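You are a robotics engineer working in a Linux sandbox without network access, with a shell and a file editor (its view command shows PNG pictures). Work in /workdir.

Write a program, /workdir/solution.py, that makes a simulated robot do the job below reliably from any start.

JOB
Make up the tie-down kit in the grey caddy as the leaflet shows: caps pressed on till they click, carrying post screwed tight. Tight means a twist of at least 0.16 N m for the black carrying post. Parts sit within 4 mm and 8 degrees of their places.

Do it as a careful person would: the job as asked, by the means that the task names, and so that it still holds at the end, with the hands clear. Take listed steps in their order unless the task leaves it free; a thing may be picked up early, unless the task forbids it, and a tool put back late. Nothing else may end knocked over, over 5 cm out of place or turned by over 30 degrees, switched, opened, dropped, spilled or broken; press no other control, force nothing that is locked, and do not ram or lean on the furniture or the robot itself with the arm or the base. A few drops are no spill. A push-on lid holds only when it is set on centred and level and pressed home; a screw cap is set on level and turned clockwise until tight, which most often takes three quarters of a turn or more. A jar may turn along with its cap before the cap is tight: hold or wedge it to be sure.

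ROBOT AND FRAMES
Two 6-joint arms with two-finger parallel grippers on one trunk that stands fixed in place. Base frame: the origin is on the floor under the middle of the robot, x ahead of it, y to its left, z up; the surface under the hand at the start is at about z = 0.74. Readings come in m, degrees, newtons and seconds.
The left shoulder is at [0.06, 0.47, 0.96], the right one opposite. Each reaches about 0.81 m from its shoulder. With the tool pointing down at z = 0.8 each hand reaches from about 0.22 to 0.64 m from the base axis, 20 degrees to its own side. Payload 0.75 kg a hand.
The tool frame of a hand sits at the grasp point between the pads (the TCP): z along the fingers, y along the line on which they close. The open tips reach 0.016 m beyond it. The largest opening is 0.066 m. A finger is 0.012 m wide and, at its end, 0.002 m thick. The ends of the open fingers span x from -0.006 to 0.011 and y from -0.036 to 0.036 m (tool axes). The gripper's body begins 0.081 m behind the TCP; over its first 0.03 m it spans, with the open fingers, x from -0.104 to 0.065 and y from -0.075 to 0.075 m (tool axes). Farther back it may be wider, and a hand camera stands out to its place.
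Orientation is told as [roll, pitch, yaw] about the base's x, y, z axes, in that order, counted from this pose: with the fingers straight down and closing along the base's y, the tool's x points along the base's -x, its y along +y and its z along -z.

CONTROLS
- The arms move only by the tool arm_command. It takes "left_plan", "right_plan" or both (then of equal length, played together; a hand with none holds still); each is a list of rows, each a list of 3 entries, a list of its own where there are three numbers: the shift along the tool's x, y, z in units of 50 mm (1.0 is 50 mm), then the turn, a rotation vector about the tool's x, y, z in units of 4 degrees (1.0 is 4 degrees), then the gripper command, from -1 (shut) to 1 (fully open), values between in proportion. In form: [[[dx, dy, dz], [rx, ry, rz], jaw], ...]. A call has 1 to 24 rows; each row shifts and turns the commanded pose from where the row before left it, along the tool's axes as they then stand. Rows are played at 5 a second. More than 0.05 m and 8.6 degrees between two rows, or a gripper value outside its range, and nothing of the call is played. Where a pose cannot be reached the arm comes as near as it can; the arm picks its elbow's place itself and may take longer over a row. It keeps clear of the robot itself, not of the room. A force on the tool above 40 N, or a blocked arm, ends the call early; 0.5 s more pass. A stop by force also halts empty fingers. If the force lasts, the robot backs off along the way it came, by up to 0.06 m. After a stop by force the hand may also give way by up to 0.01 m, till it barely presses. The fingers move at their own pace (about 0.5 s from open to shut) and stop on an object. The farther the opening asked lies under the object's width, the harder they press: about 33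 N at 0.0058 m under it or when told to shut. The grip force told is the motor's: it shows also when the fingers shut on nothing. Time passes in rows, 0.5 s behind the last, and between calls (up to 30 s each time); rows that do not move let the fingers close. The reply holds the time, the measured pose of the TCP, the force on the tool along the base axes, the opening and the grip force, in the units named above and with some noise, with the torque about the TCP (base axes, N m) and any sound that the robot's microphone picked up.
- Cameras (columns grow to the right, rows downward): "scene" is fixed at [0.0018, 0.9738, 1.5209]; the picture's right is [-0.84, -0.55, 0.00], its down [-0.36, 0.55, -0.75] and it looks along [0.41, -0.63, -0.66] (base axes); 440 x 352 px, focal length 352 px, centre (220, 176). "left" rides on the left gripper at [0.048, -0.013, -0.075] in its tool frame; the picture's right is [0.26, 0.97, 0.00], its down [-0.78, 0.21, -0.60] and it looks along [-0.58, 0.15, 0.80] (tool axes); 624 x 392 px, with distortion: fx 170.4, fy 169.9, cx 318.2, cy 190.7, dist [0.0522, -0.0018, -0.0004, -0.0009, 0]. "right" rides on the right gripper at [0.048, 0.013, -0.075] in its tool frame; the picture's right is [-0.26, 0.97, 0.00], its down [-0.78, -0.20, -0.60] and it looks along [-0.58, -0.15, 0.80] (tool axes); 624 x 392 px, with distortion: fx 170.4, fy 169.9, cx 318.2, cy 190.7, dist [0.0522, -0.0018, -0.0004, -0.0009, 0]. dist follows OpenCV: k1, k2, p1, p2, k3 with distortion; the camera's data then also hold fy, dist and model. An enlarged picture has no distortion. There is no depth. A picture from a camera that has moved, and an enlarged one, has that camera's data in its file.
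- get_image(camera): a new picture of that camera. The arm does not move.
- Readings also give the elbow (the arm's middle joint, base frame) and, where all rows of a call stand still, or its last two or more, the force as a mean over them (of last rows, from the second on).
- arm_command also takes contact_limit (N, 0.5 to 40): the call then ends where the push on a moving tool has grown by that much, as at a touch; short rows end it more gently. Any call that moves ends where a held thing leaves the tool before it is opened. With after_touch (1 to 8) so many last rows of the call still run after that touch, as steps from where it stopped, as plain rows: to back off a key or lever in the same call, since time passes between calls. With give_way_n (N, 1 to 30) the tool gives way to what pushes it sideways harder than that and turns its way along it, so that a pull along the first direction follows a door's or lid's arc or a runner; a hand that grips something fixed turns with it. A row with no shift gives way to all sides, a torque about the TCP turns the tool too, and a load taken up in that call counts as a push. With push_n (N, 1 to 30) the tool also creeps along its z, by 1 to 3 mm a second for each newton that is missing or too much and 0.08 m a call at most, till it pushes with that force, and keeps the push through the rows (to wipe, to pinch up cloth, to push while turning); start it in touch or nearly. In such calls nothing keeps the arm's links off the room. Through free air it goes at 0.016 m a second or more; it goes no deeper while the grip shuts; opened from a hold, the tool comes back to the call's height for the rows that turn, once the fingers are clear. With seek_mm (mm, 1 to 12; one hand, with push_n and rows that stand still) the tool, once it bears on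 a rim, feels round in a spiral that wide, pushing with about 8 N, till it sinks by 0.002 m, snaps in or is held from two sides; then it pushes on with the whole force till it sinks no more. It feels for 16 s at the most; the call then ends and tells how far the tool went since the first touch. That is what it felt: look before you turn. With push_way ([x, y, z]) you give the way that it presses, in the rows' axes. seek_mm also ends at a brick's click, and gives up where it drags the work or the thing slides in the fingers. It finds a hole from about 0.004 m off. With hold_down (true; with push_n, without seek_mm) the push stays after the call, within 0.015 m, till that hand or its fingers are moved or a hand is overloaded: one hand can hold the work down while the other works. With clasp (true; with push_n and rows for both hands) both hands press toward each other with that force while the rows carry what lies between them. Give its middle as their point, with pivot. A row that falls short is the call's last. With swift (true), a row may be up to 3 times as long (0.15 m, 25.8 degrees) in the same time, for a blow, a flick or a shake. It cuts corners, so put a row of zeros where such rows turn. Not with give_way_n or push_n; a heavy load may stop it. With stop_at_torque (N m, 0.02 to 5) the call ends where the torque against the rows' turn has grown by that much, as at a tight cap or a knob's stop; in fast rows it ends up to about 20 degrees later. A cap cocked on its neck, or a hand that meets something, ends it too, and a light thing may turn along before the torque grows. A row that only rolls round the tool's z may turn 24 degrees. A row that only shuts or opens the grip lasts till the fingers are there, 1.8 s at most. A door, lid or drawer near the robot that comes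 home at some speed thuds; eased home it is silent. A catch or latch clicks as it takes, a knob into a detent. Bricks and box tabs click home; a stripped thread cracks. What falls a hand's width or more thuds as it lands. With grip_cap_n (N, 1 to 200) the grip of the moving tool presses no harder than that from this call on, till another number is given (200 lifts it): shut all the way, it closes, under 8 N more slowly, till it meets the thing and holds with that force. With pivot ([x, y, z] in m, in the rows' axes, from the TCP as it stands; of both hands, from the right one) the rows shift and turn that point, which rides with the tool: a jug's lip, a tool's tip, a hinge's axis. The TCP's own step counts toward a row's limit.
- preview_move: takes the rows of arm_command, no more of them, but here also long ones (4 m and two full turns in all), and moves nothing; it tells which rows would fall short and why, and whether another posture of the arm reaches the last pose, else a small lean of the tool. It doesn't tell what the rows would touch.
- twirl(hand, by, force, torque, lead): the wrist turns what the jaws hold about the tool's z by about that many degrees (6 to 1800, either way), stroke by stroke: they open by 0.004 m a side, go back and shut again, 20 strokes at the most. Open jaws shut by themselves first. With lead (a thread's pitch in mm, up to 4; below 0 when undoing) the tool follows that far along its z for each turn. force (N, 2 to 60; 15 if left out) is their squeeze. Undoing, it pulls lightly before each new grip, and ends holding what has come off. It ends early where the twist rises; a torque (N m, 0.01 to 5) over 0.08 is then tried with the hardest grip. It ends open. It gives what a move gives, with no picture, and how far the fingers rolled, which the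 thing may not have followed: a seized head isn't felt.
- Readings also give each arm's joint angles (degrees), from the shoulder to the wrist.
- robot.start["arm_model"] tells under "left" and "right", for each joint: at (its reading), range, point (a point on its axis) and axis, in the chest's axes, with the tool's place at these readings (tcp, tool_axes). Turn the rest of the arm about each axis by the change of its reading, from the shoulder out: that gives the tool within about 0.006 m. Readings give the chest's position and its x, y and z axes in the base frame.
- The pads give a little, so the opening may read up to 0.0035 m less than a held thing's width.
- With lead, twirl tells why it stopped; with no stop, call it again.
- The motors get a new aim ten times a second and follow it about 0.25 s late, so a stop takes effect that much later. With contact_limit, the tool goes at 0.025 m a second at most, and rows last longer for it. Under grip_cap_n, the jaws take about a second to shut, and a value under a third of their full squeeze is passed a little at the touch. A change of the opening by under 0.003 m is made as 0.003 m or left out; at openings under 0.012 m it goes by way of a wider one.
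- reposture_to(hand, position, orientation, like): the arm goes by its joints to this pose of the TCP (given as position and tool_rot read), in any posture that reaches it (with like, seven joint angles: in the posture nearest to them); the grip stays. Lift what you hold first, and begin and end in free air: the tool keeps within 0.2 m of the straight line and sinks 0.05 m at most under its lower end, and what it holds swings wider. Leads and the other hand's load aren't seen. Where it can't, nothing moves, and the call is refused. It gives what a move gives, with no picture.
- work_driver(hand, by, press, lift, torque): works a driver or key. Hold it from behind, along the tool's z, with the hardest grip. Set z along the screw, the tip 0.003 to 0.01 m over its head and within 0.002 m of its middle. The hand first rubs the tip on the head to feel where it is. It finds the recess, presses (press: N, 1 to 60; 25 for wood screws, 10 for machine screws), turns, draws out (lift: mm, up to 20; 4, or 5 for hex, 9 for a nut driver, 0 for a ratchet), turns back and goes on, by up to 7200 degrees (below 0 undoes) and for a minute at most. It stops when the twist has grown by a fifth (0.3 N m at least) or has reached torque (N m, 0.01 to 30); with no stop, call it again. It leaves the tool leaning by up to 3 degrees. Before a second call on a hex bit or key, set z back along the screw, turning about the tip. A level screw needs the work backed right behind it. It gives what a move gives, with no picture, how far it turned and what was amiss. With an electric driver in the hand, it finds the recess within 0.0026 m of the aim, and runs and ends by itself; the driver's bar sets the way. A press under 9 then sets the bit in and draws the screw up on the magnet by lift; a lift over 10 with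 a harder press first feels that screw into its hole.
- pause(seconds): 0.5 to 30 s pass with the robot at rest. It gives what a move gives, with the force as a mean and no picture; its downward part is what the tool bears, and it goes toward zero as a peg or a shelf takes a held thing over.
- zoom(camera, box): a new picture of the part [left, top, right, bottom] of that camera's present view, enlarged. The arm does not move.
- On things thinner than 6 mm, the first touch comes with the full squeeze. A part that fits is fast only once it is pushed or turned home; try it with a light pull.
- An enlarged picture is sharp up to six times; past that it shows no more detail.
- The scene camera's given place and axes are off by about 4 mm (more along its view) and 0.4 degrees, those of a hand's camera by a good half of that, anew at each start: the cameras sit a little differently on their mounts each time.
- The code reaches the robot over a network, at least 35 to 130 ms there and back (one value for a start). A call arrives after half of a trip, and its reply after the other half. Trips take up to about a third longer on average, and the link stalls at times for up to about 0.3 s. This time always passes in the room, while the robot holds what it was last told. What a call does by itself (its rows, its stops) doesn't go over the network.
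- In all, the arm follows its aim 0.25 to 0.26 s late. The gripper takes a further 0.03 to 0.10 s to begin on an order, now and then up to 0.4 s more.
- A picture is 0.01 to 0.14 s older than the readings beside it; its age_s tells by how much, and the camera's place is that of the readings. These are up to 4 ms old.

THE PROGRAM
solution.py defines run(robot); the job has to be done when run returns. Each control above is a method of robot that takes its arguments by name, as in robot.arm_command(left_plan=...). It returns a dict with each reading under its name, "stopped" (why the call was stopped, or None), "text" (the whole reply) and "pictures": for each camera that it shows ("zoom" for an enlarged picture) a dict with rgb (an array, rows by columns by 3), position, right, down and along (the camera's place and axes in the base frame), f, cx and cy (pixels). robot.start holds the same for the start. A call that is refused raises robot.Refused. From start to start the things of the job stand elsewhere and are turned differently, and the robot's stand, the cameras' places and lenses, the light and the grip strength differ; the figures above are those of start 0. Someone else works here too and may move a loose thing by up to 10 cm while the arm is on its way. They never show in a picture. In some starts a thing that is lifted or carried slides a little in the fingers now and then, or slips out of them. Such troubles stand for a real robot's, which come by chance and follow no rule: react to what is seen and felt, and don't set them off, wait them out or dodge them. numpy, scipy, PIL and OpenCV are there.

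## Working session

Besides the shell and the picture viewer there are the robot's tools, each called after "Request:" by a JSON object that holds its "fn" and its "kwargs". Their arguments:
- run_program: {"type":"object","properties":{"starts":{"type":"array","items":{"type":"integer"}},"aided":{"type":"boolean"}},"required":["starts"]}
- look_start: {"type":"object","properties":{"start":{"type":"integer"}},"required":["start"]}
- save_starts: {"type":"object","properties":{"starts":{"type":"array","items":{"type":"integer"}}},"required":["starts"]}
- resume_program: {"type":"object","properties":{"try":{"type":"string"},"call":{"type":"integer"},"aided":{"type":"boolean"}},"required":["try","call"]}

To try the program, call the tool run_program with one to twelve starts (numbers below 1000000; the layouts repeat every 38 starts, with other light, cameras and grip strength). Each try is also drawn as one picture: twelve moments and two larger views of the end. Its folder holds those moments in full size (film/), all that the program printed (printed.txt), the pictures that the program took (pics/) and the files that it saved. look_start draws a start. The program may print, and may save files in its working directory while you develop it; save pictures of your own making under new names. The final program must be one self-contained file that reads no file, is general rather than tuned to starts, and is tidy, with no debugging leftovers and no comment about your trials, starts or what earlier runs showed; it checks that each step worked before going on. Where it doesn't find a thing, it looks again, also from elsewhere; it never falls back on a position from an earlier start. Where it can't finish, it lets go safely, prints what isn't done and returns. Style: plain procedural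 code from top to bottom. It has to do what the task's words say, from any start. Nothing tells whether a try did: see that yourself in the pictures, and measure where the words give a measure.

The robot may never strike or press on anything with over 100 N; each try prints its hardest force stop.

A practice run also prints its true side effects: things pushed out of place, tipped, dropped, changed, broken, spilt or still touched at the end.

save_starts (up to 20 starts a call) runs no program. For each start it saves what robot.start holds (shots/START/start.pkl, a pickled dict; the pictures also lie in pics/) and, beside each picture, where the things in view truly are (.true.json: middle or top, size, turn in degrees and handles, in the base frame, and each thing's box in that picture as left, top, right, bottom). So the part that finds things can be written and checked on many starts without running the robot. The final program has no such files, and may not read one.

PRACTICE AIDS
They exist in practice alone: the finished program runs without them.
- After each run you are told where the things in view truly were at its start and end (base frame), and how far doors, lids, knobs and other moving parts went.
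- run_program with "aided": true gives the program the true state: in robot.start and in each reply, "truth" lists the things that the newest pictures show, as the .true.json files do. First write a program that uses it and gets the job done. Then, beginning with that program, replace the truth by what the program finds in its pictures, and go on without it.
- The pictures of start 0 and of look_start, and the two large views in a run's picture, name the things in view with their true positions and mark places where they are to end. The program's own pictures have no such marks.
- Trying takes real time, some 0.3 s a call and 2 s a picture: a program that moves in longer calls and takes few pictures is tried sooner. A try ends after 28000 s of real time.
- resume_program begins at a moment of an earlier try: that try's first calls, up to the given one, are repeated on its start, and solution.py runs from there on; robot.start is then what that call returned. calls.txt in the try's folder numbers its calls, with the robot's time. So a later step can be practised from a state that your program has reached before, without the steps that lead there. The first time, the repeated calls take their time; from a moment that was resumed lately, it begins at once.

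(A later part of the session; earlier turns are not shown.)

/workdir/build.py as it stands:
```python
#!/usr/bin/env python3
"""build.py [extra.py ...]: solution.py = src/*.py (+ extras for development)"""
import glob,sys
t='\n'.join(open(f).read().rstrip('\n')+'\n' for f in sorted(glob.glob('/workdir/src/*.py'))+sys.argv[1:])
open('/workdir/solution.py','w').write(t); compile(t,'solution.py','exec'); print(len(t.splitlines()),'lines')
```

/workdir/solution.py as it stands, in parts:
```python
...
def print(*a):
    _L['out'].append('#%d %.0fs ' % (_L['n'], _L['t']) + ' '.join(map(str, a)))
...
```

```bash
cd /workdir; cat src/30_vision.py; sed -n '1,/^def centre/p' src/50_see.py
```

```text
# ---------------------------------------------------------------- fitting a shape to a picture

def pixels(pic, X):
    """Where points given in the camera's frame show in the picture."""
    return X[..., :2] / np.maximum(X[..., 2:], 0.002) * pic["f"] + [pic["cx"] - 0.5, pic["cy"] - 0.5]


def sample(image, u):
    """The image's values at an array of places."""
    places = u.reshape(-1, u.shape[-2], 2).astype(np.float32)
    values = cv2.remap(image, places[..., 0], places[..., 1], cv2.INTER_LINEAR, borderMode=cv2.BORDER_REPLICATE)
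    return values.reshape(u.shape[:-1] + image.shape[2:])


def tone(pic, kind, rgb):
    """A number for each colour of a picture that is higher on a thing of this kind than around it, by about 1."""
    r, g, b = np.moveaxis(np.log(rgb + 12), -1, 0)
    if kind in ("caddy", "buckle"):
        return (r + g + b) * 2.0
    if kind in ("hook", "cap"):
        return (r - g) * 2.5
    if kind == "lever":
        return -np.minimum(g, np.log(0.9 * arms[pic["hand"]]["mat"][1] + 12)) * 2.0
    if kind in ("guard top", "buckle top"):
        return (r - g) * 4.0
    if kind == "guard":
        return (r - g) * 12.0 - g * 3.0
    if kind == "held guard":
        return -g * 4.0
    if kind == "blue":
        return (b - r) * 3.0
    if kind == "yellow":
        return (r - b) * 2.0
    return (r - g) * 6.0 - g * 2.5


def as_edge(kind, drop):
    """How much a drop of the tone speaks for an edge. A held guard's glossy faces may be lighter or darker."""
    return np.abs(drop) if kind == "held guard" else drop


def blank(pic):
    return np.zeros(pic["rgb"].shape[:2], np.uint8)


def paint(pic, mask, solids, T):
    """Adds the shadow that solids at the pose T (camera frame) throw in the picture to a mask."""
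    for solid in solids:
        X = apply(T, solid)
        if X[:, 2].max() > 0.01:
            hull = cv2.convexHull(np.clip(pixels(pic, X), -8000, 8000).astype(np.float32))
            cv2.fillConvexPoly(mask, np.round(hull * 8).astype(np.int32), 1, shift=3)
    return mask


def grown(mask, by):
    return cv2.dilate(mask, cv2.getStructuringElement(cv2.MORPH_ELLIPSE, (2 * by + 1, 2 * by + 1)))


def outline(pic, solids, T, step):
    """Points on the outline of the solids as the camera sees them, and their outward normals."""
    points, normals, hulls = [], [], []
    for solid in solids:
        X = apply(T, solid)
        u = pixels(pic, X)
        a = cv2.convexHull(u.astype(np.float32), returnPoints=False)[:, 0]
        b = np.roll(a, -1)
        length = norm(u[b] - u[a], axis=1) + 1e-9
        n = (u[b] - u[a])[:, ::-1] * [1, -1] / length[:, None]
        hulls.append((n, (n * u[a]).sum(1)))
        run = np.r_[0, np.cumsum(length)]
        at = np.arange(step / 2, min(run[-1], 4000), step)
        e = np.searchsorted(run, at) - 1
        t = (at - run[e]) / length[e]
        t = t * X[a[e], 2] / (t * X[a[e], 2] + (1 - t) * X[b[e], 2])
        points.append(solid[a[e]] + (solid[b[e]] - solid[a[e]]) * t[:, None])
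        normals.append(n[e])
    points, normals = np.vstack(points), np.vstack(normals)
    beside = pixels(pic, apply(T, points)) + 1.5 * normals
    free = np.all([(beside @ n.T - c).max(1) > 0 for n, c in hulls], 0)
    return points[free], normals[free]


def edges(pic, pattern, T, cover):
    """The edge points of a pattern that are in plain view: model points, pixels and normals."""
    solids, marked = pattern
    sight = inv(T)[:3, 3] - marked[0]
    points, ways, _ = marked[:, (sight * marked[2]).sum(1) > 0.2 * norm(sight, axis=1)]
    n = (pixels(pic, apply(T, points + ways * 1e-4)) - pixels(pic, apply(T, points)))[:, ::-1] * [-1, 1]
    n /= norm(n, axis=1)[:, None] + 1e-12
    if solids:
        points, n = map(np.vstack, zip((points, n), outline(pic, solids, T, 3.0)))
    u = pixels(pic, apply(T, points))
    rows, columns = cover.shape
    ok = (u > 3).all(1) & (u < [columns - 4, rows - 4]).all(1) & (apply(T, points)[:, 2] > 0.02)
    ok[ok] = cover[tuple(np.round(u[ok, ::-1]).astype(int).T)] == 0
    return points[ok], u[ok], n[ok]


def edge_peaks(pic, kind, u, n, reach):
    """Along each normal, the offsets that were tried and how much each looks like this kind's edge."""
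    s = np.arange(-reach - 2, reach + 2.01, 0.5)
    colour = sample(pic["smooth"], u[:, None] + n[:, None] * s[:, None])
    slope = norm(colour[:, 2:] - colour[:, :-2], axis=2)
    before, here, after = slope[:, 2:-4], slope[:, 3:-3], slope[:, 4:-2]
    level = tone(pic, kind, colour)
    contrast = np.clip(as_edge(kind, level[:, 1:-7] - level[:, 7:-1]), 0, 1)
    peak = (here >= before) & (here > after) & (contrast > 0.2)
    between = 0.25 * (after - before) / np.maximum(2 * here - before - after, 1e-6)
    return s[4:-4] + np.clip(between, -0.25, 0.25), contrast * peak * np.minimum(here / 12, 1)


def fit(pic, kind, T, cover, sigma, reaches=(6, 4, 2.5, 2), frame=np.eye(4), pattern=None):
    """Refines a pose (camera frame) on the picture's edges.

    sigma says how far the pose may stray, along and about the axes of frame (model frame).
    Returns the pose, the share of the visible edge that was found, and the information matrix.
    """
    start, bias = T, 0.0
    prior = np.zeros((7, 7))
    prior[:6, :6] = adjoint(inv(frame)) / sigma[:, None]
    prior[6, 6] = 1 / 0.3
    for reach in reaches:
        points, u, n = edges(pic, pattern or PATTERNS[kind], T, cover)
        if len(points) < 15:
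            return T, 0.0, np.zeros((6, 6))
        s, strength = edge_peaks(pic, kind, u, n, reach)
        pull = 0.3 * min(1, np.sqrt(150 / len(points))) * 2 / max(reach, 2) / 0.3
        for width in reach * np.array([0.7, 0.5, 0.35, 0.3]):
            X = apply(T, points)
            miss = s - ((pixels(pic, X) - u) * n).sum(1)[:, None] - bias
            share = strength * np.exp(-0.5 * (miss / width) ** 2)
            weight = share.sum(1) / (share.sum(1) + 0.25) * strength.max(1)
            error = (share * miss).sum(1) / (share.sum(1) + 1e-9)
            g = np.c_[n, -(n * X[:, :2]).sum(1) / X[:, 2]] * (pic["f"] / X[:, 2:]) @ T[:3, :3]
            J = np.c_[g, np.cross(points, g), np.ones(len(g))]
            info = J.T @ (J * (weight * pull ** 2)[:, None])
            strayed = np.r_[offset(start, T), bias]
            d = np.linalg.solve(info + prior.T @ prior, J.T @ (error * weight) * pull ** 2 - prior.T @ prior @ strayed)
            T, bias = T @ nudge(d[:6]), bias + d[6]
    found = np.minimum(1, 2 * (strength * (np.abs(miss) < 1)).max(1)).mean()
    return T, found, info[:6, :6]


def best_fit(fits):
    return max(fits, key=lambda result: result[1])


def grid(step, *spans):
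    """Shifts on a grid; each span is a direction with the least and the most way along it."""
    ways = np.meshgrid(*[np.arange(least, most + step / 2, step) for _, least, most in spans])
    return sum(way.reshape(-1, 1) * span[0] for way, span in zip(ways, spans))


def scan(pic, kind, poses, shifts, cover, blur):
    """Gives each pose the shift (camera frame) that lays its edges best on the picture's; returns them, the best first."""
    level = cv2.GaussianBlur(tone(pic, kind, pic["smooth"]), (0, 0), blur) * blur
    slopes = np.dstack(np.gradient(level)[::-1]) * (cover == 0)[..., None]
    slopes = cv2.copyMakeBorder(slopes.astype(np.float32), 1, 1, 1, 1, cv2.BORDER_CONSTANT)
    results = []
    for T in poses:
        points, _, n = edges(pic, PATTERNS[kind], T, blank(pic))
        some = slice(None, None, len(n) // 200 + 1)
        scores = np.zeros(1)
        if len(n):
            u = pixels(pic, apply(T, points[some]) + shifts[:, None])
            drops = -(sample(slopes, u + 1) * n[some]).sum(2)
            scores = np.clip(as_edge(kind, drops), -0.15, 0.22).sum(1) / (len(n[some]) + 10)
        results.append((scores.max(), shift(*shifts[scores.argmax()]) @ T))
    return [T for _, T in sorted(results, key=lambda result: -result[0])]


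def rays(pic, u):
    """The lines of sight through pixels, in the camera's frame."""
    xy = (u + 0.5 - [pic["cx"], pic["cy"]]) / pic["f"]
    return np.concatenate([xy, np.ones(xy.shape[:-1] + (1,))], -1)


# ---------------------------------------------------------------- pictures, the caddy and the arms' errors

GRID = 0.004
BIN_HEIGHT = 0.138
LIP, PLATE = 0.177, 0.6
ORIGIN = np.array([0.0, -0.8])
PLACES = np.stack(np.meshgrid(np.arange(250), np.arange(500), indexing="ij"), -1) * GRID + ORIGIN
ERROR_SPREAD = np.r_[np.array([2, 2, 3]) * MM, np.array([0.5, 1, 1, 2, 2, 4]) * DEG, spread(1.5, 0.8)]
SLOTS = {"left": np.r_[0:15, 30:33], "right": np.r_[15:33]}

loose = []
doubtful = []
seated = []


def given_pose(pic):
    T = shift(*pic["position"])
    T[:3, :3] = Rotation.from_matrix(np.stack([pic["right"], pic["down"], pic["along"]], 1)).as_matrix()
    return T


def look(hand, point=None, zoom=1.0):
    """A picture without distortion from a hand's camera, enlarged round a point of the room."""
    arm = arms[hand]
    half = np.array(arm["lens"]["rgb"].shape[1::-1]) / 2
    middle = half
    if point is not None:
        X = apply(inv(tool(hand) @ arm["mount"]), np.asarray(point))
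        middle = pixels(arm["lens"], X * [1, 1, 1 / (1 + 0.05 * (X[0] ** 2 + X[1] ** 2) / X[2] ** 2)])
    middle = np.clip(middle, half / zoom, 2 * half - half / zoom)
    box = [int(round(v)) for v in np.r_[middle - half / zoom, middle + half / zoom]]
    pic = dict(cell["robot"].zoom(camera=hand, box=box)["pictures"]["zoom"], hand=hand, gap=arm["gap"], load=arm["load"])
    pic["q"] = arm["q"] = backward(hand, given_pose(pic) @ inv(arm["given mount"]))
    pic["smooth"] = cv2.GaussianBlur(pic["rgb"].astype(np.float32), (0, 0), 0.7)
    return pic


def camera(pic):
    return true_tool(pic["hand"], pic["q"]) @ arms[pic["hand"]]["mount"]


def hidden(pic, things=(), with_load=True):
    """What the hand's fingers and their load hide, and these things, each given as (kind, pose in the room)."""
    hand, view = inv(arms[pic["hand"]]["mount"]), inv(camera(pic))
    mask = paint(pic, blank(pic), finger_solids(pic["gap"]), hand)
    if with_load and pic["load"]:
        paint(pic, mask, SOLIDS[pic["load"]["kind"]], hand @ pic["load"]["held"])
    for kind, pose in things:
        paint(pic, mask, SOLIDS[kind], view @ pose)
    return grown(mask, 2 + int(pic["f"] / 130))


def screened(pic, kind, T):
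    """What the fingers and the things on the map of heights hide of a part at the pose T (camera frame)."""
    C, mask = camera(pic), blank(pic)
    points, u, _ = edges(pic, PATTERNS[kind], T, mask)
    X = apply(C @ T, points)[:, None]
    sight = X + (C[:3, 3] - X) * np.linspace(0.03, 0.8, 80)[:, None]
    behind = (sight[..., 2] - TABLE < height_at("heights", sight) - 2 * MM).any(1)
    mask[tuple(np.round(u[behind, ::-1]).astype(int).T)] = 1
    return grown(mask, 7) | hidden(pic, with_load=False)


def in_caddy(caddy):
    return [(kind, caddy @ seat) for kind, seat in seated]


def all_pixels(rows, columns):
    return np.indices((rows, columns))[::-1].transpose(1, 2, 0)


def behind_plate(pic):
    """What the plate hides on which the arms stand; its lip juts out a little above the table."""
    heights = np.minimum([0.033, 0.103], camera(pic)[2, 3] - TABLE - 0.03)
    spots = np.array([on_table(pic, all_pixels(*blank(pic).shape), height) for height in heights])
    return ((spots[..., 0] < LIP + 6 * MM) & (np.abs(spots[..., 1]) < PLATE)).any(0)


def mat_shades(pic):
    """The colour that bare mat would have at each pixel; it is dim along the plate's lip."""
    usual = arms[pic["hand"]]["mat"]
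    x, y, _ = np.moveaxis(on_table(pic, all_pixels(*blank(pic).shape)), -1, 0)
    r, g, _ = np.moveaxis(pic["smooth"] / usual, -1, 0)
    mat = (r < 1.12 * g) & (g < 1.1) & (x < LIP + 0.06) & (np.abs(y) < PLATE - 0.04) & (hidden(pic) == 0) & ~behind_plate(pic)
    samples = [(strip, pic["smooth"][mat][np.abs(x[mat] - strip) < 0.003]) for strip in LIP + np.arange(-0.03, 0.06, 0.005)]
    strips, shades = zip(*[(strip, np.median(rgb, 0)) for strip, rgb in samples if len(rgb) > 40], (LIP + 0.06, usual))
    dim = np.dstack([np.interp(x, strips, channel) for channel in np.transpose(shades)])
    return usual + (dim - usual) * np.clip((PLATE + 0.02 - np.abs(y[..., None])) / 0.06, 0, 1)


def colours(pic):
    """Masks of the mat and of what may be each kind of part, by their colours against the mat's."""
    if "colours" not in pic:
        r, g, b = np.moveaxis(np.log((pic["smooth"] + 8) / (mat_shades(pic) + 8)), -1, 0)
        red, blue = r - g, b - g
        mat = (np.abs(red) < 0.1) & (np.abs(blue) < 0.1) & (g > -0.75)
        plain = ~mat & (np.abs(red - 0.15) < 0.25) & (np.abs(blue - 0.1) < 0.25)
        dark, orange = plain & (g < -0.55), blue < 0.1 - 0.25 * red
        pic["colours"] = {"mat": mat, "buckle": plain, "guard": dark, "post": dark, "lever": plain & (g < -0.35),
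                          "black": plain & (g < -1.15), "guard top": plain & (red > 0.13), "sheen": plain & (g < 0), "blue": blue > 0.42,
                          "hook": (red > 0.5) & ~orange, "cap": (red > 0.55) & orange,
                          "yellow": (red > 0.15) & (red <= 0.55) & (blue < -0.4)}
    return pic["colours"]


def mat_colour(pics):
    rgb = np.vstack([pic["smooth"][::3, ::3].reshape(-1, 3) for pic in pics])
    return np.median(rgb[(rgb[:, 1] > 1.1 * rgb[:, 0]) & (rgb[:, 1] > 1.03 * rgb[:, 2]) & (rgb[:, 1] > 50)], 0)


def lifted(pic, mask, points):
    """A picture's mask at points of the room; 0 outside the view."""
    X = apply(inv(camera(pic)), points)
    u = np.clip(pixels(pic, X), -10, 2000).astype(np.float32)
    return cv2.remap(mask.astype(np.float32), u[..., 0], u[..., 1], cv2.INTER_LINEAR) * (X[..., 2] > 0.01)


def on_table(pic, u, height=0.0):
    C = camera(pic)
    ray = rays(pic, np.asarray(u, float)) @ C[:3, :3].T
    return C[:3, 3] + ray * (TABLE + height - C[2, 3]) / np.minimum(ray[..., 2:], -0.01)


def votes(pics, colour, height=0.0):
    """For each place of a level plane: how many pictures show it, and how many show this colour there."""
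    points = np.dstack([PLACES, np.full(PLACES.shape[:2], TABLE + height)])
    shown, coloured = np.zeros((2,) + PLACES.shape[:2], np.float32)
    for pic in pics:
        clear = hidden(pic) == 0
        shown += lifted(pic, clear, points)
        coloured += lifted(pic, clear & colours(pic)[colour], points)
    return shown, coloured


def calibrate_fingers(pics):
    """Moves the camera's place on its hand to where the open fingertips show in these pictures."""
    arm = arms[pics[0]["hand"]]
    given, fits = inv(arm["given mount"]), []
    shifts = grid(1.2 * MM, *[(np.eye(3)[axis], -mm * MM, mm * MM) for axis, mm in enumerate((8, 8, 16))])
    for pic in pics:
        T = scan(pic, "finger", [given], shifts, blank(pic), 3.0)[0]
        cover = grown(paint(pic, blank(pic), finger_solids(OPEN)[2:], T), int(pic["f"] / 12))
        fits.append(fit(pic, "finger", T, cover, spread(4, 0.05), (12, 8, 5, 3, 2)))
    best = max(found for _, found, _ in fits)
    arm["mount"][:3, 3] = np.median([inv(T)[:3, 3] for T, found, _ in fits if found >= 0.85 * best], 0)


def caddy_pose():
    x, y, yaw = cell["state"][30:]
    return flat(x, y, TABLE, yaw)


def over_caddy(place, margin=0.0):
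    return (np.abs(apply(inv(caddy_pose()), place)[..., :2]) < np.array([0.16, 0.1]) + margin).all(-1)


def doubt_caddy(mm, degrees):
    cell["covariance"][30:, 30:] += np.diag([mm * MM, mm * MM, degrees * DEG]) ** 2


def expected_caddy(pic, x):
    """The caddy in the camera's frame for a guess of this arm's errors and of the caddy's place, and its slopes."""
    def pose(v):
        return inv(true_tool(pic["hand"], pic["q"], v[:15]) @ arms[pic["hand"]]["mount"]) @ flat(v[15], v[16], TABLE, v[17])
    T = pose(x)
    return T, np.array([offset(T, pose(x + step)) for step in np.eye(18) * 1e-5]).T / 1e-5


def learn(pic, T, info):
    """A Kalman step on the arms' errors and the caddy's place. A sighting that doesn't agree is turned down."""
    slots, start, P = SLOTS[pic["hand"]], cell["state"], cell["covariance"]
    noise = adjoint(inv(T)) * spread(0.6, 0.2)
    noise = noise @ noise.T + 2 * inv(info + np.diag(spread(50, 10) ** -2))
    x = start
    for _ in range(3):
        expected, H = expected_caddy(pic, x[slots])
        miss = offset(expected, T) + H @ (x - start)[slots]
        S = H @ P[np.ix_(slots, slots)] @ H.T + noise
        gain = P[:, slots] @ H.T @ inv(S)
        x = start + gain @ miss
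    if miss @ inv(S) @ miss > 40:
        return False
    cell["state"][:], cell["covariance"] = x, P - gain @ S @ gain.T
    return True


def sight_caddy(pic, pose, rough, things=()):
    """Fits the caddy near a pose of the room; returns it in the camera's frame, the share found and the information."""
    view = inv(camera(pic))
    cover = hidden(pic, in_caddy(pose) + list(things))
    about_lens = shift(*inv(view @ pose)[:3, 3])
    if not rough:
        sigma = np.r_[4 * MM, 4 * MM, 1.2 * MM, 0.35 * DEG, 0.35 * DEG, 1.5 * DEG]
        return fit(pic, "caddy", view @ pose, cover, sigma, (10, 6, 4, 2.5, 2), about_lens)
    poses = [view @ pose @ spin(2, turn * DEG) for turn in range(-8, 9, 2)]
    step = max(1 * MM, 1.5 * norm((view @ pose)[:3, 3]) / pic["f"])
    shifts = grid(step, *[(view[:3, axis], -0.035, 0.035) for axis in (0, 1)])
    T = scan(pic, "caddy", poses, shifts, cover, 1.5)[0]
    return fit(pic, "caddy", T, cover, spread(20, 4), (12, 8, 6, 4, 2.5, 2))


def share_in_view(pic, caddy):
    """The share of the caddy that a picture shows from high enough above."""
    points = apply(caddy, CADDY_POINTS)
    sight = camera(pic)[:3, 3] - points
    return (lifted(pic, hidden(pic) == 0, points[None]) * (sight[:, 2] > 0.42 * norm(sight, axis=1))).mean()


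def right_way_round(pic, T):
    """By how much the ribs and pegs fit a picture better with the caddy at T (camera frame) than turned about."""
    pattern = [], marks(1.5, RIBS_AND_PEGS)
    found = [fit(pic, "caddy", pose, hidden(pic), spread(1, 0.3), (3, 2), pattern=pattern)[1] for pose in (T, T @ spin(2, np.pi))]
    return found[0] - found[1]


def locate_caddy(pics):
    """Searches wide pictures for a patch of the caddy's size with mat round it, and fits the caddy there."""
    shown, bare = votes(pics, "mat")
    filled = (shown - 2 * bare) / (shown + 0.2)
    best = (-np.inf,)
    for yaw in cell["state"][32] + np.arange(-88, 92, 4) * DEG:
        spots = np.abs((np.indices((111, 111)).transpose(1, 2, 0) - 55) * GRID @ spin(2, yaw)[:2, :2])
        beyond = (spots - [0.162, 0.102]).max(2)
        inside, rim = (beyond < 0) & (beyond > -0.04), (beyond > 0.006) & (beyond < 0.03)
        scores = cv2.filter2D(filled, -1, (inside / inside.sum() - rim / rim.sum()).astype(np.float32),
                              borderType=cv2.BORDER_CONSTANT)
        best = max(best, (scores.max(), *PLACES.reshape(-1, 2)[scores.argmax()], yaw))
    _, x, y, yaw = best
    pose = flat(x, y, TABLE, yaw)
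    views = sorted(pics, key=lambda pic: -share_in_view(pic, pose))[:4]
    sightings = [(pic, *sight_caddy(pic, pose, True)) for pic in views if share_in_view(pic, pose) > 0.35]
    if not seated and sum(right_way_round(pic, T) for pic, T, _, _ in sightings) < 0:
        yaw += np.pi
        sightings = [(pic, *sight_caddy(pic, flat(x, y, TABLE, yaw), True)) for pic, _, _, _ in sightings]
    enough = max([0.45] + [found - 0.2 for _, _, found, _ in sightings])
    good = [sighting for sighting in sightings if sighting[2] > enough]
    if good:
        cell["state"][30:] = x, y, yaw
        doubt_caddy(40, 10)
    return any([learn(pic, T, info) for pic, T, _, info in good])


# ---------------------------------------------------------------- loose parts

def centre(kind, pose):
```

```bash
cd /workdir; python3 build.py; awk 'length>125{print FILENAME":"FNR": "length}' src/*.py; cat > lint.py <<'EOF'
import ast,builtins,collections
t=ast.parse(open('solution.py').read())
loads=collections.Counter(n.id for n in ast.walk(t) if isinstance(n,ast.Name) and isinstance(n.ctx,ast.Load))
top=set()
for n in t.body:
    if isinstance(n,(ast.FunctionDef,ast.ClassDef)): top.add(n.name)
    elif isinstance(n,(ast.Import,ast.ImportFrom)): top|={(a.asname or a.name) for a in n.names}
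    else: top|={m.id for m in ast.walk(n) if isinstance(m,ast.Name) and isinstance(m.ctx,ast.Store)}
print('unused top',[n for n in top if not loads[n]])
for f in t.body:
    if isinstance(f,ast.FunctionDef):
        st={m.id for m in ast.walk(f) if isinstance(m,ast.Name) and isinstance(m.ctx,ast.Store)}|{a.arg for m in ast.walk(f) if isinstance(m,ast.arguments) for a in m.args+[x for x in (m.kwarg,m.vararg) if x]}|{m.name for m in ast.walk(f) if isinstance(m,(ast.FunctionDef,ast.ExceptHandler)) and m is not f and m.name}
        ld={m.id for m in ast.walk(f) if isinstance(m,ast.Name) and isinstance(m.ctx,ast.Load)}
        if st-ld-{'_'}: print(f.name,'unused',st-ld-{'_'})
        if ld-st-top-set(dir(builtins)): print(f.name,'undefined',ld-st-top-set(dir(builtins)))
        sh=st&{n.name for n in t.body if isinstance(n,ast.FunctionDef)}
        if sh: print(f.name,'shadows',sh)
print('no doc',[f.name for f in t.body if isinstance(f,ast.FunctionDef) and not ast.get_docstring(f) and f.end_lineno-f.lineno>4])
EOF
python3 lint.py
```

```text
2205 lines
src/20_models.py:27: 126
src/20_models.py:89: 131
src/20_models.py:95: 136
src/40_arm.py:82: 128
src/50_see.py:85: 126
src/50_see.py:101: 137
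src/50_see.py:213: 130
src/50_see.py:259: 129
src/50_see.py:282: 128
src/50_see.py:384: 128
src/50_see.py:441: 129
src/60_plan.py:21: 131
src/60_plan.py:69: 134
src/60_plan.py:80: 141
src/60_plan.py:193: 126
src/60_plan.py:220: 133
src/60_plan.py:223: 134
src/60_plan.py:230: 127
src/60_plan.py:235: 129
src/70_do.py:59: 129
src/70_do.py:114: 127
src/80_put.py:140: 126
src/80_put.py:155: 126
unused top ['wrap']
outline shadows {'run'}
wind shadows {'plan'}
plan shadows {'take', 'finish'}
travel shadows {'run'}
no doc ['take_readings', 'begin', 'run']
```

```bash
cd /workdir; grep -ln "wrap(" *.py x/*.py | head; awk 'length>125{print FILENAME":"FNR": "$0}' src/*.py
```

```text
acc.py
mks.py
solution.py
t42.py
t46.py
t81.py
t_h.py
t_reach.py
vf.py
src/20_models.py:27:         strokes += [(a, b, [0, 0, 1] if n < len(on_top) else (a + b) * [1, 1, 0]) for a, b in zip(loop, np.roll(loop, -1, 0))]
src/20_models.py:89:     + [prism(rect(0, 20.4, 6.5, 13.5, 2.1), 6), prism(rect(0, -4.9, 12.5, 13.5, 15.5), 7), prism(rect(0, -19, 3, 13.5, 2.5), 2.5)],
src/20_models.py:95:     "guard": [np.vstack([prism(rect(0, 19, 44.3, 21, 2)), GUARD_TOPS[0]]), np.vstack([prism(rect(19, 0, 44.3, 2, 21)), GUARD_TOPS[1]])],
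src/40_arm.py:82:         take_readings(cell["robot"].reposture_to(hand=hand, position=list(T[:3, 3]), orientation=list(angles), like=list(like)))
src/50_see.py:85:     mat = (r < 1.12 * g) & (g < 1.1) & (x < LIP + 0.06) & (np.abs(y) < PLATE - 0.04) & (hidden(pic) == 0) & ~behind_plate(pic)
src/50_see.py:101:                           "black": plain & (g < -1.15), "guard top": plain & (red > 0.13), "sheen": plain & (g < 0), "blue": blue > 0.42,
src/50_see.py:213:     found = [fit(pic, "caddy", pose, hidden(pic), spread(1, 0.3), (3, 2), pattern=pattern)[1] for pose in (T, T @ spin(2, np.pi))]
src/50_see.py:259:             for yaw in range(0, 180 if kind == "buckle" else 360, 360 if kind in ROUND + ("post",) and rest[2, 2] > 0.9 else 10)]
src/50_see.py:282:         things = [(kind, pose) for kind, pose in things if alike(kind, stray)] + [("fittings", caddy_pose())] * (stray in PLAIN)
src/50_see.py:384:     return [part["pose"] for part in cell["misses"] if part["kind"] == kind and norm(centre(kind, part["pose"]) - place) < 0.03]
src/50_see.py:441:     axes, propped = poses[:, :3, 2], over_caddy(place, 0.035) or any(apart(shift(*place), part["pose"]) < 0.06 for part in loose)
src/60_plan.py:21:             found.append({"pose": G, "width": width * MM, "cost": cost, "final": final, "play": (2.5 if width < 10 else 4.5) * MM})
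src/60_plan.py:69:     body = [(x, y, z, 0) for x0, x1, half, z in ((-22, 22, 75, -81), (35, 65, 28, -74), (-104, -40, 36, -100), (-104, -104, 36, -150))
src/60_plan.py:80:     (2, 33, 10, 21), (0, 31, -29, 41), (0, 40, -85, 53), (60, 14, -88, 22), (-104, 17, -115, 25), (0, 10, -145, 50), (0, 0, -195, 52))]) * MM
src/60_plan.py:193:     Each way to hold it is a cost, a hand and a grasp. Returns the best with its whole cost, and the part's pose on the table.
src/60_plan.py:220:     lines = [(apply(turn @ grasp["pose"], PINCH + slide), (turn @ grasp["pose"])[:3, 1], grasp["width"], grasp["cost"] + slide.any())
src/60_plan.py:223:         lines += [(point * [1, 1, 0] + MIDDLES[kind] * [0, 0, 1], np.eye(3)[2], 2 * MIDDLES[kind][2], 2.0) for point, *_ in lines[:1]]
src/60_plan.py:230:             found += grasps(x, y, z - 1, floor + 0.7, (yaw - 90, yaw + 90), width / MM + 3 + 10 * abs(way[2]) + abs(skew) / 10,
src/60_plan.py:235:              for cost, grasp, T in zip(costs(hand, tools, gaps) + detour * ~poised(hand, tools), found, tools) if cost < BLOCKED]
src/70_do.py:59:         rows = np.maximum(norm(np.diff(poses[:, :3, 3], axis=0), axis=1) / step, np.abs(np.diff(q, axis=0)).max(1) / (7.5 * DEG))
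src/70_do.py:114:     for aside, short, tilt, turn in ((0, 0.1, 0, 0), (8, 0.04, 0, 60), (-8, 0.04, 0, -60), (0, 0.12, 30, 0), (0, 0.16, 15, 0)):
src/80_put.py:140:         lever, share, _ = fit(pic, "lever", starts[0], screened(pic, "lever", starts[0]), sigma / [1, 1, 5, 4, 4, 1], reaches)
src/80_put.py:155:         poses = cap @ TURNS["cap"][:, None] @ [grasp["pose"] for grasp in grasps(0, 0, 20, 16, (0,), 0, 0.0, range(0, 30, 4))]
```

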